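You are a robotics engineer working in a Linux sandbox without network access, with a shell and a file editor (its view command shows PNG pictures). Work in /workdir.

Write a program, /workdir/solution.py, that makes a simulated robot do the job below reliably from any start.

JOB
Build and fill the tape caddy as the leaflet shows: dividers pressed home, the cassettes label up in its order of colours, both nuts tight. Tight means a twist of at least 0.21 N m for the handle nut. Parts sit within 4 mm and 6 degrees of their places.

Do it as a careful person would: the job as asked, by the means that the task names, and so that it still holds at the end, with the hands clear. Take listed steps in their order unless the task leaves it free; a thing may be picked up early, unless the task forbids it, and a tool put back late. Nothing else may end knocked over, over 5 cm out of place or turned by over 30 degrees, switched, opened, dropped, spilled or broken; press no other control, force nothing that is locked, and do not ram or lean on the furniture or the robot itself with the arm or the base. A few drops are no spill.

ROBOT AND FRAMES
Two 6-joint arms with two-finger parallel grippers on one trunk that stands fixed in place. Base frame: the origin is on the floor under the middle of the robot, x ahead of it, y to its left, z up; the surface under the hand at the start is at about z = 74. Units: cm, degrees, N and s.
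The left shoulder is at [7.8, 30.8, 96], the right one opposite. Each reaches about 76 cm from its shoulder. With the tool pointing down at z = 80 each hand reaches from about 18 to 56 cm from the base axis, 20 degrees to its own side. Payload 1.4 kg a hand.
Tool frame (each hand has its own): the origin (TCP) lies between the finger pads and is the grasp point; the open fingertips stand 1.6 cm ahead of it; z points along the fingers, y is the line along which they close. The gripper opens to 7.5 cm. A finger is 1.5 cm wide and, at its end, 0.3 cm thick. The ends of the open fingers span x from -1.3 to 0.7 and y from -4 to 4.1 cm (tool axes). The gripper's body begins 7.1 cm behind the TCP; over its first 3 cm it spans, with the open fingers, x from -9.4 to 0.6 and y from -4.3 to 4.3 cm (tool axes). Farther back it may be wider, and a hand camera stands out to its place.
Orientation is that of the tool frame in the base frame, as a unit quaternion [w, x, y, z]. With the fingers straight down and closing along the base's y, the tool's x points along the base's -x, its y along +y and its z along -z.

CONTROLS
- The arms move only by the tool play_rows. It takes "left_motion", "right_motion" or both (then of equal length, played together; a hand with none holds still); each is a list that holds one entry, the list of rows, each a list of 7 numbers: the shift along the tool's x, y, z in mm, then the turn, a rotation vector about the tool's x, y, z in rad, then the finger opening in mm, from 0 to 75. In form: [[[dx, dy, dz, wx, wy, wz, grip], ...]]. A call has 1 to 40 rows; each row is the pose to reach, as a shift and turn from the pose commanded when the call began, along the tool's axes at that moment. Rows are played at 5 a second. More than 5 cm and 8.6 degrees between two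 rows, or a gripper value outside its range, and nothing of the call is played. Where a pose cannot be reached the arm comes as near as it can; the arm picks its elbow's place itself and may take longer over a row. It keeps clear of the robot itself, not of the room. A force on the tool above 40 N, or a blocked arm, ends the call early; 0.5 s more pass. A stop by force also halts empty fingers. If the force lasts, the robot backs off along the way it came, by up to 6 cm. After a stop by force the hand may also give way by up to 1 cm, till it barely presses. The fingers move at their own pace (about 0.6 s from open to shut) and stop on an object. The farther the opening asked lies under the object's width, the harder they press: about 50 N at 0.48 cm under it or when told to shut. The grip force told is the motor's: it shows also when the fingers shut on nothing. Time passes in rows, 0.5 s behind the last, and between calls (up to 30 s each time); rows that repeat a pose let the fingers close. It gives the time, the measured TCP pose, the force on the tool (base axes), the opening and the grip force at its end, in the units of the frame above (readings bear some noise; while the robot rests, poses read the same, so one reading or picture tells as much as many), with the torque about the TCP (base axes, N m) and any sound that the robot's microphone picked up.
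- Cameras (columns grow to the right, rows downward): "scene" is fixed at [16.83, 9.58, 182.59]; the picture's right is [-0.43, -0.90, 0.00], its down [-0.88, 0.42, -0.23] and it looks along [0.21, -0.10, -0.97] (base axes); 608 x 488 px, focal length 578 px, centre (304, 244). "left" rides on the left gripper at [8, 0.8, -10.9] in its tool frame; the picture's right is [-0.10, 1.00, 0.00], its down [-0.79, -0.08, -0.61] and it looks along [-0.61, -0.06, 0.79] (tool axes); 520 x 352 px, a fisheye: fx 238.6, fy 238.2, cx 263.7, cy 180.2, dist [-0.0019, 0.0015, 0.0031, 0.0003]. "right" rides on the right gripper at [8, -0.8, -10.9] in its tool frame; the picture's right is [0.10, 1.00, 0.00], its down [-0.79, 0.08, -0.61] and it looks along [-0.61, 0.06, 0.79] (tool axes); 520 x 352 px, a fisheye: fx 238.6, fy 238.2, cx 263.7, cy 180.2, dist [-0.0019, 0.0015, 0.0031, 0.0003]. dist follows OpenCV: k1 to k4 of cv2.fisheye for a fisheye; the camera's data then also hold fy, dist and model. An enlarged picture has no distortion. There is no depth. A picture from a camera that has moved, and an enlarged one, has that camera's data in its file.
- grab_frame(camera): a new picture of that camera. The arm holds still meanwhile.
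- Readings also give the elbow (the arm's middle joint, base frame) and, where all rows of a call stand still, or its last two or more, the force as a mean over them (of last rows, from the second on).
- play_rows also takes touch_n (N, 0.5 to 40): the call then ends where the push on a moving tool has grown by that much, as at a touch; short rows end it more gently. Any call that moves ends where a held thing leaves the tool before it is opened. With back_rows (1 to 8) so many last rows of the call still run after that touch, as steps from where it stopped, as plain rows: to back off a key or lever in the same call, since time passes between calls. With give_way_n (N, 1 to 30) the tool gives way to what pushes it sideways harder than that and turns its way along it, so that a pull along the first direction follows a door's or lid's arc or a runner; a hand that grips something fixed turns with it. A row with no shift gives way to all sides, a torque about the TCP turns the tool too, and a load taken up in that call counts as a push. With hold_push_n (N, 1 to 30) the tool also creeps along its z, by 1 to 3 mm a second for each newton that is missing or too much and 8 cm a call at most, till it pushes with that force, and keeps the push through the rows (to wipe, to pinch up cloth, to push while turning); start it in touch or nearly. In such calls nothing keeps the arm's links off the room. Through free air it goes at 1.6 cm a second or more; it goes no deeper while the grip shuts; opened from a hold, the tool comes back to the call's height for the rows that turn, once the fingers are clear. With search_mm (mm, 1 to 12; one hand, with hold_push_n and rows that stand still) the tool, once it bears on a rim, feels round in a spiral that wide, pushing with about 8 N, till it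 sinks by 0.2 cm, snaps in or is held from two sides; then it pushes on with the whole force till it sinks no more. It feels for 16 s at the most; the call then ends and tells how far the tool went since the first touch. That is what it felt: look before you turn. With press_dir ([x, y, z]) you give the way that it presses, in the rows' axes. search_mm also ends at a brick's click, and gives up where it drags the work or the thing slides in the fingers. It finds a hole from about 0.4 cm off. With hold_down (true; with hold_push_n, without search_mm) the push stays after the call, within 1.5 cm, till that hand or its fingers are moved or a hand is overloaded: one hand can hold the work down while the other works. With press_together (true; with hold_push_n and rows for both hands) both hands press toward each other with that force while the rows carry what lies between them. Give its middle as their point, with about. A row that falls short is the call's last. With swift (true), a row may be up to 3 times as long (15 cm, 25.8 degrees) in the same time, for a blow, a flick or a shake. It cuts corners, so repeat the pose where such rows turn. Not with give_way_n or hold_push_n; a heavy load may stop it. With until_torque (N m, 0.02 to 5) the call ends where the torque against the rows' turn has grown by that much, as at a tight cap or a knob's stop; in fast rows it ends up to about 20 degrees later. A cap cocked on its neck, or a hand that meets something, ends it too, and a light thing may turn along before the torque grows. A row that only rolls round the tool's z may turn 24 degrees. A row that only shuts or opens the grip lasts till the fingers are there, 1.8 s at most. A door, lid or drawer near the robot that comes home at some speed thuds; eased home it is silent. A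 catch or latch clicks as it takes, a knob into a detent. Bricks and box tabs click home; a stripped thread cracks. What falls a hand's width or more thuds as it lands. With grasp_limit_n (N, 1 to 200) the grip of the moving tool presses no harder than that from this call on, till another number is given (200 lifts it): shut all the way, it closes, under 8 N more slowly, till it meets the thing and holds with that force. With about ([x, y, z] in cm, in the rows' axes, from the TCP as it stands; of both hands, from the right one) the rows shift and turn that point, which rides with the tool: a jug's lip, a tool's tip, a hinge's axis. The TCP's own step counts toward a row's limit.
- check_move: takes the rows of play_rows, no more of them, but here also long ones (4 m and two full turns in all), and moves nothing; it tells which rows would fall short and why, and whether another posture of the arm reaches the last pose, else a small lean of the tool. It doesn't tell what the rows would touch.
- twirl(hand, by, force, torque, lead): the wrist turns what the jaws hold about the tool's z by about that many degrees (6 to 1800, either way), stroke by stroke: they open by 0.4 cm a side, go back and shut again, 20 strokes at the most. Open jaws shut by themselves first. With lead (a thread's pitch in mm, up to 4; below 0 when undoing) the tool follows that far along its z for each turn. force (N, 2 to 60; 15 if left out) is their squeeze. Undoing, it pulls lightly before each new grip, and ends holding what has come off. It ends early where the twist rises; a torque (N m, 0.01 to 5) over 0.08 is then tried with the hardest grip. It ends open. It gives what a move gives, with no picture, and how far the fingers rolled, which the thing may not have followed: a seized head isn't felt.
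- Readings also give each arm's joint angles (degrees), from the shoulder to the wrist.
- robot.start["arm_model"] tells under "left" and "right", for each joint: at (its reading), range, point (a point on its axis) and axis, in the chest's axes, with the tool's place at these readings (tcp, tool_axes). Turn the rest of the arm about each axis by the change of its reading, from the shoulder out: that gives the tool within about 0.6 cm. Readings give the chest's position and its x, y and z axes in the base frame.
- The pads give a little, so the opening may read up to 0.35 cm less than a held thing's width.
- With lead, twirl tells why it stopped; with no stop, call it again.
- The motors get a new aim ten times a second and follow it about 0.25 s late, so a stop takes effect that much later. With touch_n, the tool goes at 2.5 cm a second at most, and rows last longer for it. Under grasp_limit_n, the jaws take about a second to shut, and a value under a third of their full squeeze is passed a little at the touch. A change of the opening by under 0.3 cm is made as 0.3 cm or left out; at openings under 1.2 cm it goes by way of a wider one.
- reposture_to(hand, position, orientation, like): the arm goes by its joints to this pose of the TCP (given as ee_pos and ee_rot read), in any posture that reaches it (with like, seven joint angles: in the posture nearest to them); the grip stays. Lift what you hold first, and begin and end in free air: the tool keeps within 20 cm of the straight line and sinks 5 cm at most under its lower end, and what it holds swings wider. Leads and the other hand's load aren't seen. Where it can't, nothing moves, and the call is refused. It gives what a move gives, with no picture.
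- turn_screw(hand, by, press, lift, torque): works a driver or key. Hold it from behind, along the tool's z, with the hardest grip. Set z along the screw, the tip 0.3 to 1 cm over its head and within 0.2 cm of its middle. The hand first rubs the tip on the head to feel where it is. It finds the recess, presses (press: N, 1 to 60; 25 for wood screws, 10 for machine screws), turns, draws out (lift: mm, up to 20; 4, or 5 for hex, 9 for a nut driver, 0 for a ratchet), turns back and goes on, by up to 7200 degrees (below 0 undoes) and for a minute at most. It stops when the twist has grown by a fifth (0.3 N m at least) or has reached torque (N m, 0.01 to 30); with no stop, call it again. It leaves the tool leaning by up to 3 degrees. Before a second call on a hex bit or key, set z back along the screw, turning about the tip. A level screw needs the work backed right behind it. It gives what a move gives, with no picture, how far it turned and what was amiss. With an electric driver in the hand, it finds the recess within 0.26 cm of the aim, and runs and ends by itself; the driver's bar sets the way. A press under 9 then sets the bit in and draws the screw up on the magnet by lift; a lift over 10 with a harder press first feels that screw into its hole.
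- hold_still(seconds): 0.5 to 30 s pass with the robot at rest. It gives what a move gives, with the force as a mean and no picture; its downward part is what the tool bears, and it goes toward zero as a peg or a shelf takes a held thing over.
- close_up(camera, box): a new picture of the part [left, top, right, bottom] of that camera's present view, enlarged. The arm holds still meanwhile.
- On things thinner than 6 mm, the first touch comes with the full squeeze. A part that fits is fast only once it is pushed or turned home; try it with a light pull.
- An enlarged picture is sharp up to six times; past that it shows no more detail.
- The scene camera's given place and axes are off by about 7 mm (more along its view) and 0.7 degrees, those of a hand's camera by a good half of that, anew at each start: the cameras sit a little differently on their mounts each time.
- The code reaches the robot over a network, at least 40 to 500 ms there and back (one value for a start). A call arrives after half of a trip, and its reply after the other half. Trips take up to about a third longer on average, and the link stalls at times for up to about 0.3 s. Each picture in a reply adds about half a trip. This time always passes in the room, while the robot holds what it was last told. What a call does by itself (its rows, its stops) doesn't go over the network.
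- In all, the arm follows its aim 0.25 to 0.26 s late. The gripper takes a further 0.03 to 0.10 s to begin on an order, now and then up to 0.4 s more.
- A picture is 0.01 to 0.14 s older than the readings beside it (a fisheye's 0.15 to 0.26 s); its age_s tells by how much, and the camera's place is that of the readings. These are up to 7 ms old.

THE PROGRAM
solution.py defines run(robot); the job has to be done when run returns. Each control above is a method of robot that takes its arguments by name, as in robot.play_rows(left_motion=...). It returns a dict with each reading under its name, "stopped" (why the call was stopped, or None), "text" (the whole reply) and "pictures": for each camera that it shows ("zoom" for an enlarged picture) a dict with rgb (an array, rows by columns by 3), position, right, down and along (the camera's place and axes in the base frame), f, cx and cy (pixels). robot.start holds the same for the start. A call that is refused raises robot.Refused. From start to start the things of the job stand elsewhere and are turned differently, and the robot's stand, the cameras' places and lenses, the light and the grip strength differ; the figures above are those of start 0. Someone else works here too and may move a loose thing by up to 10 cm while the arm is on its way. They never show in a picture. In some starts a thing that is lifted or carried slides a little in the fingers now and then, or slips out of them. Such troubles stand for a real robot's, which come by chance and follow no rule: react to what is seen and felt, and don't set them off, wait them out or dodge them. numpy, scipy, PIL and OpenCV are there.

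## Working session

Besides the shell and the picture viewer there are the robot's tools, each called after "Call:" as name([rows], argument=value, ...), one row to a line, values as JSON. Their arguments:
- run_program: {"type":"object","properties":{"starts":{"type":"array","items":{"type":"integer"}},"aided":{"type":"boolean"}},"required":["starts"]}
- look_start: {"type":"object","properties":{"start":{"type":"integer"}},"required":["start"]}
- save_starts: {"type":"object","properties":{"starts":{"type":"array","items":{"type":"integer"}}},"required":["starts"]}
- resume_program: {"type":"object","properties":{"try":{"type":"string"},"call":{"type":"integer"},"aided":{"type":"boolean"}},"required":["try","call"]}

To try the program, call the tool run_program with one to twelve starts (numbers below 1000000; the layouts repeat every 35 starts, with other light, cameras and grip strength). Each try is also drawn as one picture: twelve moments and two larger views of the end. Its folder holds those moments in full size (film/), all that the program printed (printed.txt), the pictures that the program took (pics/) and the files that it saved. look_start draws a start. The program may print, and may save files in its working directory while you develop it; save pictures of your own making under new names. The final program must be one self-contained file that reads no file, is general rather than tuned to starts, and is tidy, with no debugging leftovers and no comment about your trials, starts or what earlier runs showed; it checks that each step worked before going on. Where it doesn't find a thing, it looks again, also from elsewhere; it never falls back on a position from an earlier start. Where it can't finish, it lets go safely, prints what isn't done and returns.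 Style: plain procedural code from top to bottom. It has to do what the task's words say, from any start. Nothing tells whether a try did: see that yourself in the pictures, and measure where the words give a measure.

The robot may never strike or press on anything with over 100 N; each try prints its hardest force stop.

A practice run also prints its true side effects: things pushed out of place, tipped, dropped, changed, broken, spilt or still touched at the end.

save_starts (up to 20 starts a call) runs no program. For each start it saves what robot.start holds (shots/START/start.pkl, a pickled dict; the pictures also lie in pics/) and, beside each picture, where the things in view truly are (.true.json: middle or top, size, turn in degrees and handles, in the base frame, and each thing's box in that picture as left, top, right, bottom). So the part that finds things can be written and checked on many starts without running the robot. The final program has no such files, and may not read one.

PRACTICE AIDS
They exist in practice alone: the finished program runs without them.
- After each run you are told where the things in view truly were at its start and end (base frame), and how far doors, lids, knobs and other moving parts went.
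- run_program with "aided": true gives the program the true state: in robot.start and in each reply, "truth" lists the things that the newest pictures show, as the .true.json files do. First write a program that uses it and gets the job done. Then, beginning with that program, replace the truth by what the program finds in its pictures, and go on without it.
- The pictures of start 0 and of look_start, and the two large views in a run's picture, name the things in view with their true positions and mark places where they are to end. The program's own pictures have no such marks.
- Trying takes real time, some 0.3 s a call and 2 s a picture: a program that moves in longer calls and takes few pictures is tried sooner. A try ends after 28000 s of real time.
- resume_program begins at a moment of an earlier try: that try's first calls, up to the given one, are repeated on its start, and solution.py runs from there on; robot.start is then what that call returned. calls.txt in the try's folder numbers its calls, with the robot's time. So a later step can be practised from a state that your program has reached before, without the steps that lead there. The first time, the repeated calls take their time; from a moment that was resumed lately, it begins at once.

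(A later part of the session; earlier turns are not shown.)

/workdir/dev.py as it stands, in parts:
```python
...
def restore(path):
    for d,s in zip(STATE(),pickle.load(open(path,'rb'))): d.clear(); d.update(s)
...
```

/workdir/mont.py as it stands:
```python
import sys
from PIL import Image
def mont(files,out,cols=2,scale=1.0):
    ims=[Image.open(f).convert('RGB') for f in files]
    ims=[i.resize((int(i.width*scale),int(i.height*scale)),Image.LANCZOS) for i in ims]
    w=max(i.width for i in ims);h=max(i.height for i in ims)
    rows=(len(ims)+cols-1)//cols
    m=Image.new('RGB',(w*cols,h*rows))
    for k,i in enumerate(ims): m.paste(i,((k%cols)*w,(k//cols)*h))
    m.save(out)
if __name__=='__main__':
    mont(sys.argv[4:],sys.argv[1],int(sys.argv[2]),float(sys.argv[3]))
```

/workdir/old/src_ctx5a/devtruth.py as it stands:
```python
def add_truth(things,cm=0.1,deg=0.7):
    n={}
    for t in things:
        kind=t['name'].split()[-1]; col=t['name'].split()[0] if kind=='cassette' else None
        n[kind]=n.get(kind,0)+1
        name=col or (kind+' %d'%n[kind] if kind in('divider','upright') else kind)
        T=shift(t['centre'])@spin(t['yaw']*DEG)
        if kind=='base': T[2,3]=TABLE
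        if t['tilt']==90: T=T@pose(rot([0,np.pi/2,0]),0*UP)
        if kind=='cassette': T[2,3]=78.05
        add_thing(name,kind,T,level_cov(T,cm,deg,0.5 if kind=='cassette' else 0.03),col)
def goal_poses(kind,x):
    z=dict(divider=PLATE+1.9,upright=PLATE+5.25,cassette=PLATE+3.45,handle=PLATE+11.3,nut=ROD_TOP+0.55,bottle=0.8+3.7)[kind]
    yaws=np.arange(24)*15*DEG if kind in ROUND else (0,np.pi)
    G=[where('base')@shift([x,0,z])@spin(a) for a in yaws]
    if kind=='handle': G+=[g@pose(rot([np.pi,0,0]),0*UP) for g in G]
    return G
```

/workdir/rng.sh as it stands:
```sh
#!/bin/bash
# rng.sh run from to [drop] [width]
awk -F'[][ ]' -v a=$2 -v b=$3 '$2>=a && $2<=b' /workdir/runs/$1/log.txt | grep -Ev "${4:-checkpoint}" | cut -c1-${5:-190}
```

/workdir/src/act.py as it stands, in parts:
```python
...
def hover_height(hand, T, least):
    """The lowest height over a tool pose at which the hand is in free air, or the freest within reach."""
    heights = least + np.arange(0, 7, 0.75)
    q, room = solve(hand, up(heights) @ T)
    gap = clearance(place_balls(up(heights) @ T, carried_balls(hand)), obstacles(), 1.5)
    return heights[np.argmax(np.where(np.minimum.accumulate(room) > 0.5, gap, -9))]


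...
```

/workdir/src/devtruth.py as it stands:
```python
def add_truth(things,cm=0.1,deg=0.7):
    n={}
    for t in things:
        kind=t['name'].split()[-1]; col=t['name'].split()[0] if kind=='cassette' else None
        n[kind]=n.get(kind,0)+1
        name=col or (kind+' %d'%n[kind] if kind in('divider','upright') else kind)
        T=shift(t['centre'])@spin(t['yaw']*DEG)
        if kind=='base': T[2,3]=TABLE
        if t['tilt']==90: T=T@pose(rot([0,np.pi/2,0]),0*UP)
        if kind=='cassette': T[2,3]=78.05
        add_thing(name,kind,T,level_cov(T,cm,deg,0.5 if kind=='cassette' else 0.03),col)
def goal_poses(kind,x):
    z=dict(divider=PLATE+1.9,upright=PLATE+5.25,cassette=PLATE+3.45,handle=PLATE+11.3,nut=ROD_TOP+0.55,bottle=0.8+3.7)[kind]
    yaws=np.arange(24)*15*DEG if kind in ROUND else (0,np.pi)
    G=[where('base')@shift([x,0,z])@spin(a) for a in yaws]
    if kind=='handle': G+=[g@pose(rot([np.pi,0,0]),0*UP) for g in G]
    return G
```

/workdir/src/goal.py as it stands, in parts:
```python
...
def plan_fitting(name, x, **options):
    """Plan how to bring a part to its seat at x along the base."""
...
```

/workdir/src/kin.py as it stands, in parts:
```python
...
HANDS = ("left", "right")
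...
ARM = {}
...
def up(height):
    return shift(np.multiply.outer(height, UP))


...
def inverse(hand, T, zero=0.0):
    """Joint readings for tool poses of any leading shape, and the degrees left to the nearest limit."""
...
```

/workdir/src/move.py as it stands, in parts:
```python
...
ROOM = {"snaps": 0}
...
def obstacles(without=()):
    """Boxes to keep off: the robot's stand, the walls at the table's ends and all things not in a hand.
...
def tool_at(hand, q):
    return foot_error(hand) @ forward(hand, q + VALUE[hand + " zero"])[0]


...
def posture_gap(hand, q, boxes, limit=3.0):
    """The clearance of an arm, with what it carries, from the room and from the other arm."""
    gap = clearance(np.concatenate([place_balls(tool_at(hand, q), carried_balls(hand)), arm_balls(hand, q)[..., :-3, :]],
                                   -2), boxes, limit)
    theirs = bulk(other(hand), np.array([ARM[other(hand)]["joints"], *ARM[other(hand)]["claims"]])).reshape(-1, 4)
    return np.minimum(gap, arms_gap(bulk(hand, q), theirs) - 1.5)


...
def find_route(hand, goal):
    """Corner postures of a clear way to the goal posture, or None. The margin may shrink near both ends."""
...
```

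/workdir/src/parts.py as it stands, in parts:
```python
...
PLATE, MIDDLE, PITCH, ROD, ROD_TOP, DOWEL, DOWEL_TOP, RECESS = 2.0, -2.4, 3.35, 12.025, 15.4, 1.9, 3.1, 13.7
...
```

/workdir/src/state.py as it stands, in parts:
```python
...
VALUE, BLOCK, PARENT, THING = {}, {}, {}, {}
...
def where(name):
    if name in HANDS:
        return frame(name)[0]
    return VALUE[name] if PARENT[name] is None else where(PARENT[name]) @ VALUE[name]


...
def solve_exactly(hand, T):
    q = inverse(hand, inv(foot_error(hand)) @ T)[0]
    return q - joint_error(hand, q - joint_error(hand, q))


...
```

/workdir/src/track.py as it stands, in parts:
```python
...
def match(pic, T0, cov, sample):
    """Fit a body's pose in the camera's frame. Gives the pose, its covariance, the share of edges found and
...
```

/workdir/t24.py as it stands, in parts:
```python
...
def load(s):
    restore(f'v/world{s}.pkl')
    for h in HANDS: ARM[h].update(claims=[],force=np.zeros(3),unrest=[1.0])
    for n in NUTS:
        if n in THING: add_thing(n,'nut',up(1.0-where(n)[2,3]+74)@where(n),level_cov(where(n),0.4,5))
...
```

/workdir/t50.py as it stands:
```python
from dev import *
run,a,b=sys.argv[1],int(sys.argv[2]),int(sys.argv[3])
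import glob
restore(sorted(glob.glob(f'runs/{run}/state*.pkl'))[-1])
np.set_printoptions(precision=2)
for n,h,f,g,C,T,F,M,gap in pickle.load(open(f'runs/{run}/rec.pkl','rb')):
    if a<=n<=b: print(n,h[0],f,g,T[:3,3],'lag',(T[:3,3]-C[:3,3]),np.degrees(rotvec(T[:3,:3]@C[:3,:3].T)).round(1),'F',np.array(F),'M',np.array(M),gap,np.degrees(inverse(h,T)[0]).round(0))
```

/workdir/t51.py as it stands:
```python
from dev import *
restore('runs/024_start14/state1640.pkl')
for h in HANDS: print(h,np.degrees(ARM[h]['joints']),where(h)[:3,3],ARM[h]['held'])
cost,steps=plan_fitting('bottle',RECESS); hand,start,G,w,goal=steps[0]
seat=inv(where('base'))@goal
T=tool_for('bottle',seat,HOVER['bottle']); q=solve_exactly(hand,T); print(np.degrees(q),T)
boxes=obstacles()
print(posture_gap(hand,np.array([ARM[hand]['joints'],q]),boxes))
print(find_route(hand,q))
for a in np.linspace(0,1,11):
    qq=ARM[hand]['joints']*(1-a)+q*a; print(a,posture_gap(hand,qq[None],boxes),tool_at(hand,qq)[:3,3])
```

View /workdir/v/m.png

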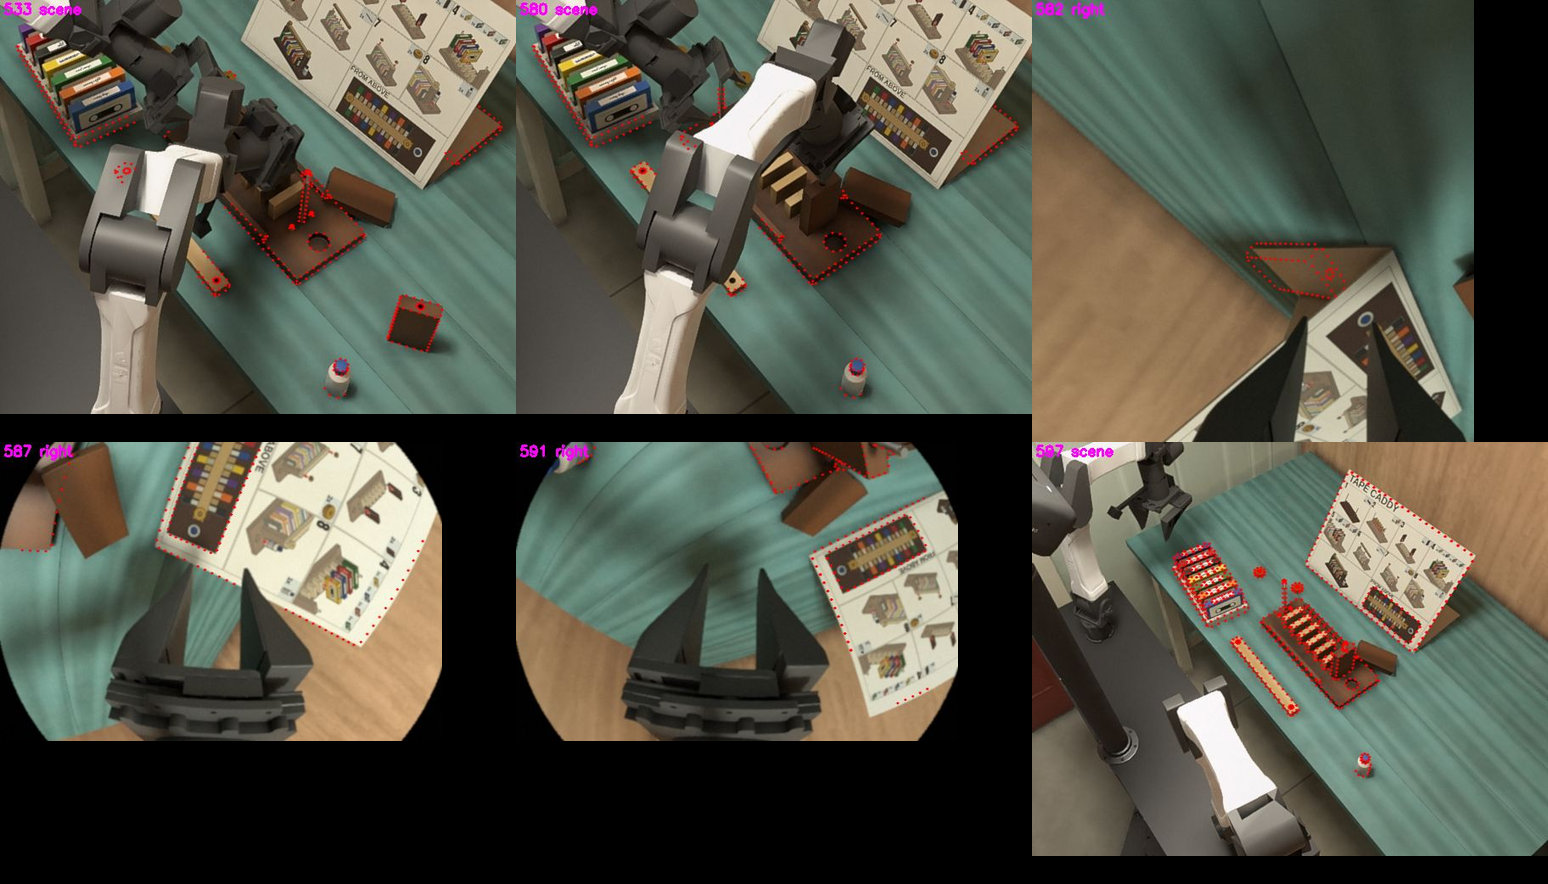

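```bash
cd /workdir && ./rng.sh 024_start13 0 48 "checkpoint|holes|calibrate" | grep -E "upright" | cut -c1-220; grep -h "marks" runs/024_start*/log.txt | awk -F'[][ ]' '$2<=50' | python -c "
import sys,re,collections
d=collections.defaultdict(list)
for l in sys.stdin:
    m=re.match(r'\[.*?\] marks (\w+).*\[(.*)\]',l); v=[float(x) for x in m.group(2).split()]
    d[m.group(1)].append(max(v) if v else 0)
for k,v in d.items(): print(k,sorted(v))
"; R=runs/024_start13; ls $R/o00[0-4]*.jpg | tr '\n' ' '; ./rng.sh 024_start12 560 745 "checkpoint|settled|track" | cut -c1-170 | awk 'NR<30 || NR>95' | head -90
```

```text
[8 6s 3] guesses upright [(33.6, 0.89, [49.8, -33.6, 79.2]), (19.8, 0.35, [81.7, -12.9, 75.0]), (19.2, 0.48, [81.9, -14.6, 76.8]), (18.9, 0.44, [81.5, -14.9, 79.2])]
[9 6s 3] guesses upright [(37.0, 0.96, [50.0, -33.7, 79.2]), (18.0, 0.39, [50.4, -30.5, 76.8])]
[9 6s 3] marks upright 1 [0.96 0.05]
[9 6s 4] guesses upright [(19.9, 0.35, [81.6, -13.0, 75.0]), (19.3, 0.42, [82.0, -14.8, 79.2]), (19.2, 0.48, [81.8, -14.6, 76.8]), (18.0, 0.44, [78.7, -14.8, 76.8])]
[10 6s 4] guesses upright [(27.5, 0.48, [81.6, -12.5, 75.0]), (27.3, 0.71, [80.0, -14.4, 76.8]), (26.3, 0.62, [79.5, -15.1, 79.2])]
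[10 6s 4] marks upright 2 [0.54 0.14]
[11 6s 4] guesses upright [(26.9, 0.47, [81.6, -12.7, 75.0]), (26.5, 0.63, [79.6, -15.0, 79.2]), (25.5, 0.67, [81.6, -14.3, 76.8])]
[11 6s 4] marks upright 2 [ 0.63 -0.01]
[48 92s 11] track scene upright 1 share 0.906 32 surprise 0.0877 [-0.    0.01 -0.01  0.02  0.   -0.04] 
[48 92s 11] track scene upright 2 share 0.409 22 surprise 0.0833 [-0.02 -0.01 -0.01  0.07 -0.01 -0.  ] 
leaflet [0.12, 0.63, 0.65, 0.66, 0.7, 0.7, 0.7, 0.7, 0.8, 0.84, 0.86, 0.98, 1.0]
base [0.77, 0.84, 0.84, 0.85, 0.86, 0.87, 0.87, 0.87, 0.88, 0.88, 0.89, 0.9]
rack [0.81, 0.82, 0.83, 0.83, 0.83, 0.84, 0.89, 0.9, 0.91, 0.92, 0.93, 0.94]
handle [0.59, 0.79, 0.96, 0.96, 0.98, 0.98, 0.98, 0.98, 0.99, 0.99, 1.0, 1.0, 1.0]
bottle [0.68, 0.69, 0.71, 0.73, 0.76, 0.78, 0.79, 0.8, 0.82, 0.84, 0.91, 0.92]
upright [0.54, 0.63, 0.8, 0.92, 0.93, 0.96, 0.96, 0.96, 0.96, 0.98, 0.99, 0.99, 0.99, 0.99, 0.99, 0.99, 1.0, 1.0, 1.0, 1.0, 1.0, 1.0, 1.0, 1.0, 1.0]
divider [0.17, 0.17, 0.17, 0.19, 0.24, 0.84, 0.86, 0.88, 0.89, 0.89, 0.91, 0.92, 0.93, 0.93, 0.94, 0.94, 0.94, 0.95, 0.95, 0.95, 0.96, 0.96, 0.96, 0.96, 0.96, 0.96, 0.96, 0.96, 0.96, 0.96, 0.96, 0.97, 0.97, 0.97, 0.97, 0.97, 0.97, 0.97, 0.97, 0.97, 0.97, 0.97, 0.98, 0.98, 0.98, 0.98, 0.98, 0.98, 0.98, 0.98, 0.98, 0.98, 0.98, 0.98, 0.98, 0.98, 0.98, 0.98, 0.99, 0.99, 0.99, 0.99, 0.99, 0.99, 0.99, 1.0, 1.0, 1.0, 1.0, 1.0, 1.0, 1.0, 1.0, 1.0, 1.0, 1.0, 1.0]
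nut [0.81, 0.84, 0.85, 0.91, 0.91, 0.91, 0.91, 0.91, 0.92, 0.94, 0.94, 0.94, 0.94, 0.94, 0.94, 0.95, 0.95, 0.95, 0.95, 0.95, 0.97, 0.97, 0.97]
runs/024_start13/o0019.jpg runs/024_start13/o0021.jpg runs/024_start13/o0023.jpg runs/024_start13/o0025.jpg runs/024_start13/o0028.jpg runs/024_start13/o0030.jpg runs/024_start13/o0033.jpg runs/024_start13/o0036.jpg runs/024_start13/o0038.jpg runs/024_start13/o0040.jpg runs/024_start13/o0042.jpg runs/024_start13/o0043.jpg runs/024_start13/o0044.jpg runs/024_start13/o0047.jpg runs/024_start13/o0048.jpg [561 1027s 54] holes upright 2 1 0.747 [1.01 1.  ] 1.29
[563 1030s 54] holes upright 2 1 0.621 [1.05 0.98] 1.4
[572 1044s 54] gripped upright 2 1.93 2
[578 1053s 55] sighted left doubt 0.036 [ 3.39  0.55 15.01 -0.16 -0.45  0.69]
[582 1059s 55] sighted left doubt 0.029 [ 0.16  0.18 13.63  0.42 -0.02  0.17]
[583 1059s 55] sighted scene doubt 0.025 [ 0.16  0.18 13.63  0.42  0.01  0.18]
[589 1069s 55] sink -0.278 [3.2 0.  0.9] [  0.7    0.43 134.64   0.12  -0.18   0.19]
[590 1071s 55] sink -0.0515 [ 1.7 -0.5  4.3] [  0.5    0.83 134.05  -0.12  -0.21   0.07]
[591 1072s 55] push 5 -0.0022 [1.6 0.7 9.2] None
[592 1074s 55] push 10 0.139 [-0.7 -0.5 12.2] None
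[594 1077s 55] BLOCKED upright 2 13.2
[598 1079s 55] sighted left doubt 0.030 [ 0.12 -0.27 14.2   1.01  0.07  0.28]
[599 1079s 56] sighted scene doubt 0.026 [ 0.1  -0.24 14.24  1.    0.11  0.23]
[603 1090s 56] sighted right doubt 0.029 [ 0.11 -0.23 14.26  1.12  0.23  0.23]
[606 1096s 56] sink -0.284 [1.8 0.6 2.8] [ -0.12  -0.37 134.95   0.02   0.11  -0.07]
[607 1098s 56] push 5 0.0467 [-0.7  1.   8.8] None
[608 1099s 56] push 10 0.119 [ 2.   0.6 14.3] None
[610 1103s 56] BLOCKED upright 2 13.2
[615 1109s 56] sink -0.225 [ 3.3 -0.7  3.1] [  0.    -0.95 134.82  -0.25  -0.07   0.01]
[616 1111s 56] sink -0.0337 [ 1.5 -0.1  6. ] [  0.11  -0.85 133.92  -0.25  -0.07   0.02]
[617 1113s 56] push 5 0.167 [-2.   0.5  5.5] None
[618 1115s 56] push 10 0.193 [ 2.   0.9 13.2] None
[620 1118s 56] BLOCKED upright 2 13.2
[627 1127s 56] sink -0.206 [ 1.8 -0.5  3.3] [ -0.3    2.87 134.67   0.4   -0.05   0.06]
[628 1128s 56] sink -0.0215 [1.7 0.3 6.5] [ -0.6    3.32 133.52  -0.1    0.17   0.01]
[629 1130s 56] push 5 0.0781 [0.2 1.1 8.9] None
[630 1132s 56] push 10 0.24 [-0.4  1.3 12.3] None
[631 1135s 56] BLOCKED upright 2 13.1
[635 1136s 56] sighted left doubt 0.034 [ 0.13  0.28 13.91  2.76  0.06  0.1 ]
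[744 1338s 60] guesses upright [(51.5, 0.87, [53.1, 25.9, 75.0]), (30.0, 0.68, [51.5, 27.1, 76.8]), (26.8, 0.64, [50.9, 28.3, 79.2])]
[744 1338s 60] marks upright 2 [0.92 0.05]
```

```bash
cd /workdir && R=runs/024_start12; ./rng.sh 024_start12 635 745 "checkpoint|settled|track (left|right|scene) (div|rack|nut|bott|hand)" | grep -vE "sink|push" | cut -c1-150 | head -40;  ./rng.sh 024_start12 660 730 "checkpoint|settled|track" | grep -E "sink|push" | cut -c1-130 | awk 'NR%3==1'; python mont.py v/m.png 3 0.8 $R/o0582.jpg $R/o0583.jpg $R/o0603.jpg $R/o0602.jpg $R/o0635.jpg $R/o0733.jpg
```

```text
[635 1136s 56] track left base share 0.983 58 surprise 0.956 [-0.01 -0.02  0.   -0.   -0.01  0.04] 
[635 1136s 56] track left upright 2 share 0.967 91 surprise 12.6 [ 0.    0.13  0.02  0.69 -0.01 -0.  ] 
[635 1136s 56] sighted left doubt 0.034 [ 0.13  0.28 13.91  2.76  0.06  0.1 ]
[636 1136s 56] track scene base share 0.9 211 surprise 0.356 [ 0.03 -0.01 -0.    0.01 -0.03 -0.04] 
[636 1136s 56] track scene upright 2 share 0.921 63 surprise 1.35 [-0.   -0.02  0.    0.19  0.02  0.02] 
[636 1136s 56] sighted scene doubt 0.028 [ 0.13  0.28 13.91  2.86  0.07  0.12]
[638 1142s 57] track right base share 0.983 60 surprise 2.48 [ 0.13 -0.02 -0.04 -0.12 -0.05 -0.26] 
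[639 1142s 57] track right base share 0.758 33 surprise 2.6 [-0.02 -0.    0.04  0.05  0.02  0.08] 
[639 1142s 57] track right upright 2 share 1 61 surprise 6.73 [-0.02 -0.07  0.01  0.38 -0.04 -0.12] 
[639 1142s 57] sighted right doubt 0.025 [ 0.1   0.28 13.91  3.01  0.1   0.11]
[646 1155s 57] BLOCKED upright 2 13.2
[648 1157s 57] track left upright 2 share 0.901 91 surprise 22.1 [ 0.    0.13  0.15  2.17  0.04 -0.03] 
[729 1323s 57] track left base share 0.685 73 surprise 10.2 [ 0.11 -0.31 -0.03 -0.36 -0.21  0.03] 
[730 1323s 57] track left base share 0.855 62 surprise 11.1 [ 0.05 -0.03 -0.   -0.07  0.11  0.15] 
[730 1323s 57] track left upright 2 share 0.161 87 surprise 0.137 [ 0.02 -0.01  0.01  0.    0.08 -0.14] 
[730 1323s 57] sighted left doubt 0.109 [ 0.19 -0.23 -0.08 -0.35 -0.08  0.14]
[730 1323s 57] FITTED upright 2 False 0 [ 1.87 -2.33 -0.83 -0.35 -0.08  0.14]
[732 1327s 58] track left base share 0.89 154 surprise 3.84 [ 0.07 -0.18 -0.03 -0.18  0.    0.06] 
[733 1327s 58] track left upright 2 share 0.398 83 surprise 2.02 [ 0.05 -0.02  0.1   0.4  -0.92 -1.39] 
[733 1327s 58] inspected upright 2 False 0.906
[735 1330s 58] track left base share 0.868 159 surprise 2.29 [-0.03 -0.01 -0.01 -0.15 -0.06  0.28] 
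[736 1330s 58] track left upright 2 share 0.266 124 surprise 4.17 [-0.03  0.01 -0.09  2.21 -5.48  0.1 ] 
[736 1330s 58] inspected upright 2 False 0.911
[736 1330s 58] SETBACK fit
[737 1330s 58] track scene base share 0.923 65 surprise 2.36 [ 0.01 -0.05 -0.01 -0.01 -0.03  0.13] 
[737 1330s 58] track scene upright 2 share 0.448 29 surprise 16.5 [-0.34  0.49  0.46 -8.5  -0.68  7.13] 
[737 1330s 59] PLAN upright 2 1.99 [('left', 2.0, [49.9, 18.9, 81.2])]
[739 1335s 59] track left upright 2 share 0.49 51 surprise 6.19 [ 0.24 -0.16  0.38 -8.07 -0.09 -2.23] 
[739 1335s 59] track left base share 0.959 123 surprise 9.46 [-0.24 -0.03 -0.1  -0.13  0.16  0.21] 
[741 1338s 59] track left upright 2 share 0.406 101 surprise 1.47 [ 0.14 -0.14 -0.12  0.98 -0.06 -2.76] 
[741 1338s 59] LOST upright 2
[741 1338s 59] SETBACK pick
[742 1338s 59] track scene base share 0.906 117 surprise 0.532 [ 0.01 -0.01 -0.01  0.02 -0.02  0.04] 
[743 1338s 60] guesses upright [(38.4, 0.65, [52.9, 26.4, 75.0]), (38.3, 0.65, [52.9, 26.4, 75.0]), (23.2, 0.54, [52.0, 27.2, 76.8]), (23.1, 0.54, [51
[744 1338s 60] guesses upright [(51.5, 0.87, [53.1, 25.9, 75.0]), (30.0, 0.68, [51.5, 27.1, 76.8]), (26.8, 0.64, [50.9, 28.3, 79.2])]
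[744 1338s 60] marks upright 2 [0.92 0.05]
[660 1177s 57] push 5 0.0838 [ 1.1 -0.3  9.6] None
[665 1187s 57] push 5 0.0303 [1.8 0.7 9.5] None
[671 1198s 57] push 5 0.141 [1.2 0.7 6.5] None
[676 1208s 57] push 5 0.173 [0.7 0.2 7.7] None
[680 1218s 57] push 5 0.0283 [1.9 0.1 6.5] None
[685 1229s 57] push 5 0.236 [0.5 1.6 4.5] None
[690 1240s 57] push 5 0.238 [0.4 0.  4.3] None
[694 1250s 57] push 5 0.122 [1.5 0.2 3.8] None
[699 1261s 57] push 5 0.106 [2.6 0.7 4.7] None
[704 1273s 57] push 5 0.135 [ 3.5 -0.1  4.1] None
[709 1284s 57] push 5 0.148 [ 1.4 -0.9  4.5] None
[714 1296s 57] push 5 0.046 [2.4 0.8 3.9] None
[718 1304s 57] sink -0.0954 [1.9 0.2 0.1] [ 3.69 -6.55 15.14 -1.22 -0.2   1.28]
[721 1309s 57] sink 0.0105 [-0.3  1.7  1.9] [ 3.38 -0.47  7.59 -0.16 -0.81  0.16]
[724 1314s 57] push 5 0.202 [3.1 0.  5.2] None
```

View /workdir/v/m.png

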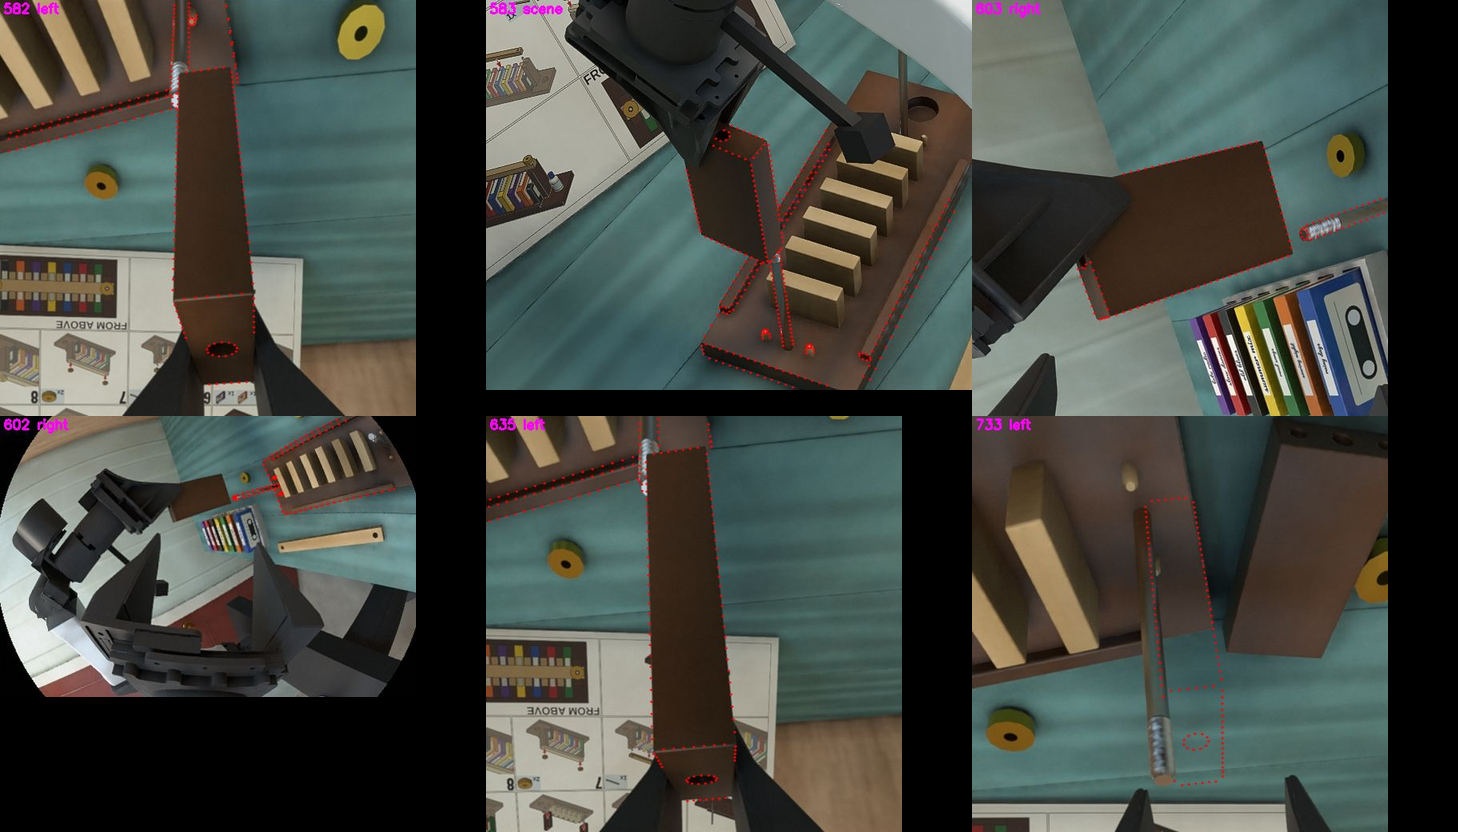

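```bash
cd /workdir && grep -E "base.*WIDE|base share 0\.[0-4]" runs/024_start12/log.txt | cut -c1-150 | head -12; grep -E "PLAN|DONE" runs/024_start12/log.txt | head -24 | cut -c1-130;  python t50.py 024_start12 745 803 | cut -c1-190 | awk 'NR<8 || NR>22'
```

```text
[218 426s 26] track left base share 0.703 172 surprise 11.5 [-0.02  0.02  0.01 -0.03 -0.09 -0.2 ] WIDE
[336 627s 36] track left base share 0.391 92 surprise 1.32 [-0.01  0.    0.01  0.06  0.01 -0.01] 
[433 802s 44] track right base share 0.715 369 surprise 7.1 [ 0.01 -0.05 -0.01 -0.05  0.02  0.24] WIDE
[434 802s 44] track right base share 0.616 305 surprise 1.18 [-0.01  0.01  0.01  0.06  0.02 -0.02] WIDE
[509 930s 49] track right base share 0.678 298 surprise 9.25 [-0.07 -0.07 -0.09 -0.04 -0.17  0.2 ] WIDE
[558 1014s 53] track scene base share 0.196 107 surprise 0.106 [ 0.    0.   -0.    0.   -0.    0.04] 
[561 1027s 54] track left base share 0.616 229 surprise 2.42e+03 [ 0.87 -0.01  0.01  0.04  0.05  7.45] WIDE
[577 1053s 55] track left base share 0.827 214 surprise 1.33e+03 [ 3.37  0.01 -0.02 -0.13 -0.07 -0.3 ] WIDE
[889 1600s 85] track right base share 0.687 217 surprise 1.57 [ 0.03 -0.02 -0.    0.07 -0.05 -0.01] WIDE
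[2554 4330s 317] track left base share 0.745 94 surprise 90.2 [ 0.35  0.11 -0.04 -0.03 -0.01 -0.57] WIDE
[2562 4342s 319] track left base share 0.741 116 surprise 63.5 [ 0.18  0.15 -0.06 -0.09 -0.02 -0.21] WIDE
[2576 4364s 321] track left base share 0.744 78 surprise 8.26 [-0.09 -0.03 -0.    0.06 -0.01 -0.02] WIDE
[51 112s 12] PLAN divider 4 5.63 [('right', 3.8, [33.0, -1.5, 77.0]), ('left', 1.4, [50.9, 19.7, 77.9])]
[77 163s 14] PLAN divider 4 2.39 [('left', 1.4, [50.9, 19.7, 77.9])]
[125 250s 16] DONE divider 4
[129 258s 19] PLAN divider 5 6.68 [('right', 3.8, [33.0, -1.5, 74.7]), ('left', 6.0, [33.0, -9.0, 75.9]), ('left', 1.4, [51.4, 6.3
[154 307s 21] PLAN divider 5 4.12 [('left', 6.0, [33.0, -9.0, 75.9]), ('left', 1.4, [51.4, 6.3, 77.9])]
[179 361s 24] PLAN divider 5 1.53 [('left', 1.4, [51.5, 6.3, 77.9])]
[218 426s 26] DONE divider 5
[219 426s 27] PLAN divider 1 4.18 [('right', 6.0, [33.0, -1.5, 75.9]), ('left', 1.4, [51.1, 16.3, 77.9])]
[225 442s 29] PLAN divider 1 4.46 [('right', 6.0, [33.0, -12.0, 75.9]), ('left', 1.4, [51.1, 16.3, 77.9])]
[251 486s 30] PLAN divider 1 1.7 [('left', 1.4, [51.1, 16.3, 77.9])]
[288 545s 32] DONE divider 1
[289 545s 33] PLAN divider 2 5.28 [('right', 3.8, [33.0, -10.5, 77.0]), ('left', 1.4, [51.3, 9.6, 77.9])]
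[314 588s 34] PLAN divider 2 2.34 [('left', 1.4, [51.3, 9.6, 77.9])]
[361 668s 37] DONE divider 2
[362 668s 40] PLAN divider 6 7.15 [('right', 6.0, [51.0, -31.5, 75.9]), ('right', 1.4, [33.0, -12.0, 77.0]), ('right', 1.4, [51.2,
[390 719s 42] PLAN divider 6 4.32 [('right', 1.4, [33.0, -12.0, 77.0]), ('right', 1.4, [51.2, 13.0, 77.9])]
[413 761s 43] PLAN divider 6 2.26 [('right', 1.4, [51.2, 13.0, 77.9])]
[461 844s 45] DONE divider 6
[464 853s 47] PLAN divider 3 5.29 [('right', 3.8, [33.0, -21.0, 77.0]), ('right', 1.4, [51.6, 3.0, 77.9])]
[488 894s 48] PLAN divider 3 2.51 [('right', 1.4, [51.6, 2.9, 77.9])]
[529 966s 50] DONE divider 3
[530 966s 52] PLAN upright 2 3.82 [('right', 5.6, [33.0, -12.0, 79.2]), ('left', 2.0, [50.9, 23.3, 81.3])]
[558 1014s 54] PLAN upright 2 1.66 [('left', 2.0, [51.1, 23.3, 81.2])]
[737 1330s 59] PLAN upright 2 1.99 [('left', 2.0, [49.9, 18.9, 81.2])]
745 l go reach [36.1  18.72 87.11] lag [-0.08 -0.14 -0.38] [-0.4  0.4  0. ] F [ 1.4 -0.6  0.5] M [ 0.03  0.03 -0.03] 3.42 [ 32.  13. 118.  36. 116.  16.]
748 l go reach [50.07 26.09 89.55] lag [ 0.13  0.21 -0.12] [ 0.1 -0.4  0.2] F [-2.8 -0.4 -0.9] M [0.01 0.02 0.04] 7.02 [ 6. 53. 46. 80. 91. -3.]
750 l go reach [50.29 25.99 84.7 ] lag [ 0.89 -0.13 -0.35] [-0.2 -2.2  0.1] F [-0.21  0.45 -0.35] M [ 0.02 -0.15  0.01] 7.02 [ 6. 65. 36. 84. 90. -3.]
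752 l nudge settle [50.48 26.08 84.86] lag [ 1.69 -0.16 -0.68] [-0.4 -4.2  0. ] F [-2.9  0.1 -0.7] M [ 0.02 -0.22  0.01] 7.02 [ 5. 65. 36. 84. 90. -3.]
753 l nudge settle [49.5  26.07 84.96] lag [ 1.49 -0.18 -0.93] [-0.5 -4.4 -0.1] F [-1.6  0.2 -0.9] M [ 0.   -0.16  0.  ] 7.02 [ 6. 64. 39. 84. 90. -3.]
754 l nudge pick [49.36 26.18 84.13] lag [-0.34  0.08  0.26] [ 0.1  0.6 -0.1] F [-4.4  0.1  0.6] M [ 0.   -0.12 -0.03] 7.02 [ 5. 65. 39. 84. 90. -3.]
755 l nudge pick [48.64 26.19 82.73] lag [-1.42  0.18  0.39] [ 0.2  3.3 -0.1] F [ 3.7 -0.2  0.6] M [ 0.   -0.01 -0.01] 7.02 [ 6. 66. 41. 83. 90. -3.]
774 l sink put [44.32 -9.71 77.01] lag [-1.82  0.19  0.57] [0.1 3.4 0.2] F [0.1 0.3 0. ] M [0.02 0.01 0.  ] 5.56 [  53.   69.   48.   58.   98. -106.]
775 l sink put [44.33 -9.71 76.89] lag [-1.82  0.19  0.67] [0.1 3.3 0.2] F [-1.   1.8  2.6] M [-0.03  0.01 -0.04] 5.56 [  53.   69.   48.   58.   98. -106.]
776 l sink put [44.37 -9.68 76.81] lag [-1.79  0.22  0.81] [0.4 3.  0.1] F [-2.2  2.1  3.7] M [-0.14  0.08 -0.07] 5.56 [  53.   69.   48.   58.   98. -106.]
777 l relax let_go [42.73 -9.34 77.2 ] lag [-1.65  0.33  0.39] [ 0.4  3.  -0. ] F [ 0.6 -1.7 -1.4] M [ 0.04 -0.08 -0.02] 5.56 [  53.   67.   50.   59.   96. -106.]
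778 l relax let_go [41.22 -9.14 77.9 ] lag [-1.52  0.19  0.7 ] [0.5 3.  0. ] F [-0.2  1.4 -1.3] M [-0.01 -0.06  0.  ] 5.56 [  54.   66.   50.   63.   94. -105.]
779 l relax let_go [39.69 -8.88 78.52] lag [-1.54  0.25  0.62] [0.7 3.2 0. ] F [ 0.2  1.3 -1. ] M [ 0.02 -0.05  0.03] 5.56 [  54.   65.   50.   66.   92. -104.]
780 l relax let_go [38.21 -8.52 79.18] lag [-1.49  0.35  0.66] [0.4 2.9 0.1] F [ 2.1 -2.9 -0.8] M [ 0.01 -0.03  0.  ] 5.56 [  55.   63.   52.   68.   90. -104.]
781 l set_grip let_go [38.25 -8.69 79.47] lag [-1.45  0.18  0.95] [0.3 3.  0.1] F [-1.03  1.25 -0.13] M [ 0.   -0.01 -0.01] 6.96 [  55.   63.   51.   69.   90. -104.]
782 l rise let_go [37.02 -8.4  83.86] lag [-1.25  0.19  0.89] [ 0.5  3.1 -0. ] F [-1.   1.  -0.8] M [ 0.02  0.01 -0.03] 6.96 [  55.   61.   44.   80.   87. -104.]
787 l go reach [39.88 -3.6  81.8 ] lag [-1.37  0.32  0.62] [ 0.8  3.1 -0.1] F [ 2.9 -1.5 -0.6] M [ 0.02  0.01 -0.01] 6.96 [  35.   55.   63.   66.   49. -103.]
789 l go reach [35.74 -8.61 88.58] lag [-1.03  0.2   0.73] [ 0.5  3.7 -0. ] F [ 0.9 -2.  -0.3] M [0.   0.03 0.03] 6.96 [ 66.  50.  65.  65. 118. -90.]
791 l go reach [34.8  -9.22 80.5 ] lag [-1.51  0.07  0.97] [0.2 3.5 0. ] F [-0.08  0.47  0.46] M [0.03 0.02 0.01] 6.96 [ 68.  56.  73.  49. 121. -88.]
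793 l nudge settle [36.16 -9.29 79.53] lag [-1.64  0.19  0.87] [0.1 3.6 0. ] F [-1.5  2.1  0.7] M [-0.06 -0.01 -0.01] 6.96 [ 68.  58.  73.  45. 124. -90.]
794 l nudge pick [36.32 -9.44 78.73] lag [-1.62  0.14  0.97] [-0.2  3.5  0.1] F [-0.1  1.4 -0.5] M [-0.04  0.05  0.02] 6.96 [ 68.  59.  73.  44. 124. -90.]
795 l rise pick [35.06 -9.08 82.32] lag [-1.3   0.29  0.83] [0.6 2.8 0. ] F [-0.1  0.  -0.2] M [ 0.01  0.   -0.01] 6.96 [ 68.  54.  73.  51. 122. -89.]
798 l go reach [33.04 -9.9  80.85] lag [-1.34  0.21  1.25] [ 0.3  2.9 -0.2] F [ 0.01 -0.13  0.5 ] M [0.04 0.01 0.03] 6.96 [ 69.  55.  73.  52. 116. -87.]
800 l nudge settle [ 34.02 -10.34  79.55] lag [-1.62  0.12  1.13] [-0.   3.6  0.2] F [-0.7  0.5  1.1] M [-0.03  0.05 -0.02] 6.96 [ 69.  57.  72.  49. 118. -87.]
801 l nudge settle [ 34.19 -10.16  79.4 ] lag [-1.66  0.14  0.95] [0.3 3.6 0.1] F [ 0.8 -2.2 -0.1] M [-0.01  0.    0.  ] 6.96 [ 69.  57.  72.  48. 119. -88.]
802 l nudge pick [ 34.3  -10.25  78.92] lag [-1.65  0.11  1.19] [0.1 3.4 0.1] F [-0.5  0.1  1.3] M [-0.01  0.01 -0.01] 6.96 [ 69.  58.  73.  46. 119. -88.]
803 l rise pick [33.09 -9.9  82.64] lag [-1.26  0.28  0.96] [ 0.7  2.9 -0. ] F [ 0.  -0.7 -0.5] M [-0.04 -0.02  0.01] 6.96 [ 69.  53.  71.  55. 117. -87.]
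```

```bash
cd /workdir && sed -n 75,156p src/kin.py; cat > t52.py <<'E'
from dev import *
import glob
np.set_printoptions(precision=1)
for s in (1,3,4,5,6,7,8,10,12,13,14):
    restore(sorted(glob.glob(f'runs/024_start{s}/state*.pkl'))[-1])
    rec=pickle.load(open(f'runs/024_start{s}/rec.pkl','rb'))
    for h in HANDS:
        q=np.degrees([inverse(h,r[5])[0] for r in rec if r[1]==h])
        print(s,h[0],'zero',np.degrees(VALUE[h+' zero']),'min',q.min(0),'max',q.max(0))
print(np.degrees(ARM['left']['range']).T)
E
python t52.py; grep -h "out of reach" runs/024_start*/log.txt | sed -E 's/.*\(row [0-9]+: ([^;(]*).*/\1/' | sort | uniq -c; grep "out of reach" runs/024_start12/log.txt | head -2
```

```text
def adjoint(T):
    A = np.zeros((6, 6))
    A[:3, :3] = A[3:, 3:] = T[:3, :3]
    A[:3, 3:] = np.cross(np.eye(3), T[:3, 3]) @ T[:3, :3]
    return A


def read_pose(reply, hand):
    w, x, y, z = reply[hand + "_ee_rot"]
    return pose(Rotation.from_quat([x, y, z, w]).as_matrix(), reply[hand + "_ee_pos"])


def load_arms(start):
    """Link lengths and joint ranges, from the robot's own arm model."""
    chest = np.array(start["chest position"], float)
    for hand in HANDS:
        m = start["arm_model"][hand]
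        used = [0, 1, 3, 4, 5, 6]
        q = np.radians(np.array(m["at"])[used])
        P = np.array(m["point"], float)[used] + chest
        A = unit(np.array(m["axis"], float)[used])
        u, _, vt = np.linalg.svd(np.array(m["tool_axes"], float).T)
        tool = pose(u @ vt, np.array(m["tcp"]) + chest)
        wrist = P[4] + A[4] * np.dot(P[5] - P[4], A[4])
        fore = P[3] - P[2]
        screws = np.zeros((6, 4, 4))
        screws[:, :3, :3], screws[:, :3, 3] = np.cross(np.eye(3), A[:, None]), np.cross(P, A)
        ARM[hand] = dict(
            q=q, P=P, A=A, screws=screws, tool=tool, side=A[0][2], foot=P[0],
            range=np.radians(np.array(m["range"])[used]), out=np.linalg.norm((P[1] - P[0])[:2]), height=P[1][2],
            upper=np.linalg.norm(P[2] - P[1]), fore=np.linalg.norm(fore),
            bend=q[1] + q[2] - np.arctan2(np.linalg.norm(fore[:2]), fore[2]),
            drop=np.linalg.norm(wrist - P[3]), wrist=apply(inv(tool), wrist))


def forward(hand, q):
    """Tool pose, joint points and joint axes at joint angles q of any leading shape."""
    a = ARM[hand]
    T, points, axes = np.eye(4), [], []
    for j, K in enumerate(a["screws"]):
        turn = (q[..., j] - a["q"][j])[..., None, None]
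        T = T @ (np.eye(4) + np.sin(turn) * K + (1 - np.cos(turn)) * (K @ K))
        points.append(T[..., :3, :3] @ a["P"][j] + T[..., :3, 3])
        axes.append(T[..., :3, :3] @ a["A"][j])
    return T @ a["tool"], np.stack(points, -2), np.stack(axes, -2)


def inverse(hand, T, zero=0.0):
    """Joint readings for tool poses of any leading shape, and the degrees left to the nearest limit."""
    a = ARM[hand]
    R = T[..., :3, :3]
    W = T[..., :3, 3] + R @ a["wrist"] - a["foot"] * [1, 1, 0]
    az = np.arctan2(W[..., 1], W[..., 0])
    c, s = np.cos(az), np.sin(az)
    z, x = R[..., 2], R[..., 0]
    zr, zn = z[..., 0] * c + z[..., 1] * s, -z[..., 0] * s + z[..., 1] * c
    pitch = np.arctan2(zr, z[..., 2]) % (2 * np.pi)
    r = np.hypot(W[..., 0], W[..., 1]) - a["drop"] * np.sin(pitch) - a["out"]
    h = W[..., 2] - a["drop"] * np.cos(pitch) - a["height"]
    d = np.hypot(r, h)
    elbow = np.arccos(np.clip((d * d - a["upper"] ** 2 - a["fore"] ** 2) / (2 * a["upper"] * a["fore"]), -1, 1))
    q2 = np.arctan2(r, h) - np.arctan2(a["fore"] * np.sin(elbow), a["upper"] + a["fore"] * np.cos(elbow))
    q3 = elbow + a["bend"]
    ahead = np.stack([-np.cos(pitch) * c, -np.cos(pitch) * s, np.sin(pitch)], -1)
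    roll = np.arctan2(-np.sum(x * np.cross(ahead, z), -1), -np.sum(x * ahead, -1))
    q = np.stack([az * a["side"], q2, q3, pitch - q2 - q3,
                  np.pi / 2 - a["side"] * np.arcsin(np.clip(zn, -1, 1)), -a["side"] * roll], -1) - zero
    room = np.degrees(np.minimum(q - a["range"][:, 0], a["range"][:, 1] - q).min(-1))
    return q, np.minimum(room, (a["upper"] + a["fore"] - d) * 6)


def gravity_torques(hand, q):
    """The joints' load from the arm's own weight, in N m."""
    T, P, A = forward(hand, q)
    masses = [((P[1] + P[2]) / 2, 1.0, 2), ((P[2] + P[3]) / 2, 0.9, 3), (0.3 * P[3] + 0.7 * P[4], 0.45, 4),
              (apply(T, [-4.4, 0, -15]), 0.4, 5), (apply(T, [-4.0, 0, -9]), 0.7, 6)]
    torque = np.zeros(6)
    for centre, mass, joints in masses:
        arm = centre - P[:joints]
        torque[:joints] += 0.0981 * mass * (A[:joints, 1] * arm[:, 0] - A[:joints, 0] * arm[:, 1])
    return torque
1 l zero [-0.2  0.5  0.4 -0.4 -2.2  3.2] min [ -35.2  -16.3   26.2  -59.6   42.2 -106. ] max [ 62.8  75.8 164.7  80.4 147.5  92.6]
1 r zero [-1.  -0.1  0.5 -3.7 -2.6  2.3] min [-115.   -35.    24.1  -53.6   27.1 -101.6] max [ 69.7  68.4 159.   82.5 148.1 110. ]
3 l zero [ 0.1 -0.3 -0.2  0.2 -0.4  1.3] min [ -47.4  -16.5   35.7  -22.2   24.6 -110.2] max [ 69.   78.9 157.3  86.4 135.5 113.2]
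3 r zero [-0.3  0.8  0.3 -1.  -0.6  0.1] min [-124.3  -26.7   29.5  -41.    30.  -111.4] max [ 57.4  74.7 148.3  85.4 147.6 105.5]
4 l zero [-1.  -0.1 -0.4  2.8 -4.   1.8] min [ -35.2  -17.8   23.6  -27.6   44.5 -112.6] max [ 60.1  71.8 158.5  83.9 148.6 110.9]
4 r zero [ 0.1 -0.1  0.6  0.3  1.7 -1.5] min [ -36.   -16.2   20.3  -73.8   23.3 -105. ] max [ 73.3  71.9 150.4  78.2 146.1 104.7]
5 l zero [-0.4 -0.3  0.   1.5 -0.9 -5.7] min [ -45.4  -16.2   33.4  -25.2   33.5 -108. ] max [ 71.8  75.9 140.8  82.7 136.2 109.6]
5 r zero [ 0.2  0.1  0.1 -0.9  0.6  2.3] min [ -50.4  -22.6   35.   -47.6   40.1 -106.1] max [ 50.6  70.2 140.5  79.7 138.6 105.8]
6 l zero [ 0.1  0.3  0.3  1.2 -1.1  0.7] min [ -35.6  -19.6   40.9  -16.    26.9 -108.3] max [ 68.9  72.3 156.1  84.1 143.6 110.2]
6 r zero [-0.8  1.1  0.2  2.1 -1.5  2.5] min [ -54.3  -16.2   39.8  -51.9   28.6 -111.7] max [ 69.9  62.6 163.8  86.9 146.6 100.6]
7 l zero [-0.4 -0.  -0.2 -3.2 -1.1 -1.3] min [ -35.   -16.6   41.1  -15.7   20.2 -112.1] max [ 60.6  64.7 151.4  87.3 130.4 110. ]
7 r zero [ 0.3  0.1 -0.  -3.6  1.3 -1.8] min [-92.6 -23.6  39.1 -46.5  18.6 -98.5] max [ 59.4  74.8 143.9  84.1 144.9 100.2]
8 l zero [ 0.2 -0.2  0.2  0.9 -0.8  1.2] min [ -35.1  -16.2   24.5  -46.8   30.7 -108.5] max [ 63.5  66.  160.   75.  135.4 102.1]
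8 r zero [ 0.7  0.1  0.4 -2.5  3.8  2.9] min [ -87.3  -16.    25.8  -46.    27.9 -113.6] max [ 70.8  77.3 153.2  86.9 153.8 116.9]
10 l zero [-0.5  0.9 -0.8  4.2 -1.1 -3.5] min [ -36.3  -19.2   20.5  -23.8   40.3 -115.2] max [ 62.6  64.3 157.2  83.8 148.3 104.4]
10 r zero [-0.2 -0.2  0.  -1.1 -0.9  3.7] min [ -62.9  -16.    15.1  -35.8   15.7 -103.3] max [ 58.3  80.1 148.3  81.7 145.4 109.2]
12 l zero [-0.1  1.   0.1  2.1  0.3 -1.2] min [ -80.6  -20.4   20.6  -40.9   29.7 -107.8] max [ 72.2  69.8 157.7  86.4 139.8 114.2]
12 r zero [-0.   0.2 -0.6  1.8 -0.6 -0.3] min [ -35.2  -16.    34.4  -50.1   36.4 -113. ] max [ 67.3  66.8 157.9  78.6 146.8 111.6]
13 l zero [-0.1  0.5 -0.   2.2  0.6 -3.6] min [ -37.1  -17.7   45.   -43.3   26.5 -113.3] max [ 71.5  72.1 154.1  85.2 131.7 111.3]
13 r zero [0.7 0.4 0.  1.  1.6 0.7] min [ -99.3  -17.5   31.7  -50.1   21.2 -111.2] max [ 53.2  72.9 158.9  85.8 130.7 110.1]
14 l zero [-0.4  0.4 -0.4 -3.3 -0.9 -2.9] min [ -43.5  -16.1   41.9   -7.2   25.1 -105.6] max [ 58.5  61.3 155.   86.5 133.8 105. ]
14 r zero [-0.2 -0.2  0.1 -1.8 -0.9 -1.4] min [ -49.7  -17.1   41.1  -59.8   17.7 -104.1] max [ 66.3  63.5 159.6  82.4 133.7 109.1]
[[-148.  -88.    2.  -88.    2. -118.]
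 [ 173.  118.  175.   88.  178.  118.]]
      4 joint 4 at its end 
     15 joint 6 at its end 
      1 the arm can't take that pose from this posture
      1 the arm would meet the other arm
[753 1357s 63] play_rows ODD {'left hand out of reach, approached as far as the arm can': 'row 2 (row 2: joint 4 at its end (1 is at the shoulder); short by 0.3 cm and 1.0 degrees)'}
[2766 4683s 353] play_rows ODD {'left hand out of reach, approached as far as the arm can': 'row 15 (row 15: joint 4 at its end (1 is at the shoulder); short by 0.9 cm and 3.0 degrees)'}
```

```bash
cd /workdir && ls runs/024_start14/state1[56]* runs/024_start10/state05*; sed -i 's/state1640/state1689/' t51.py; cat > t53.py <<'E'
from dev import *
restore('runs/024_start10/state0536.pkl')
for h in HANDS: print(h,np.degrees(ARM[h]['joints']),where(h)[:3,3],ARM[h]['held'],ARM[h]['grip'],ARM[h]['gap'])
cost,steps=plan_fitting('upright 2',MIDDLE+ROD); hand,start,G,w,goal=steps[0]
ARM[hand]['grip']=34
T=where('upright 2')@G; hh=hover_height(hand,T,2.0); q=solve_exactly(hand,up(hh)@T); print(hh,np.degrees(q),T)
boxes=obstacles()
print(posture_gap(hand,np.array([ARM[hand]['joints'],q]),boxes),ROOM.get('unsure'))
t=time.time();print(find_route(hand,q),time.time()-t)
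for a in np.linspace(0,1,11):
    qq=ARM[hand]['joints']*(1-a)+q*a; print(a,posture_gap(hand,qq[None],boxes),tool_at(hand,qq)[:3,3])
E
python t53.py
```

```text
runs/024_start10/state0526.pkl
runs/024_start10/state0536.pkl
runs/024_start10/state0545.pkl
runs/024_start10/state0554.pkl
runs/024_start14/state1535.pkl
runs/024_start14/state1584.pkl
runs/024_start14/state1641.pkl
left [-35.264 -16.052 114.037  73.741  89.535   0.005] [20.93  40.274 99.572] None 75.0 7.51
right [ 35.068  41.745  98.099 -11.262 107.453   8.45 ] [53.182 -1.036 83.012] None 34.0 2.81
4.25 [-18.941 -11.323 144.456  21.21  122.05   41.321] [[ -0.242   0.949   0.203  28.328]
 [  0.728   0.316  -0.609 -44.097]
 [ -0.641   0.     -0.767  83.285]
 [  0.      0.      0.      1.   ]]
[1.097 1.724] False
None 0.8094000816345215
0.0 [1.097] [53.54  -1.016 83.75 ]
0.1 [1.133] [53.935 -7.086 84.88 ]
0.2 [3.] [ 53.498 -13.03   85.868]
0.30000000000000004 [3.] [ 52.273 -18.726  86.703]
0.4 [3.] [ 50.32  -24.064  87.376]
0.5 [3.] [ 47.717 -28.948  87.878]
0.6000000000000001 [2.421] [ 44.555 -33.295  88.205]
0.7000000000000001 [2.985] [ 40.933 -37.04   88.351]
0.8 [3.] [ 36.96  -40.138  88.315]
0.9 [2.671] [ 32.747 -42.56   88.097]
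1.0 [1.724] [ 28.406 -44.3    87.7  ]
```

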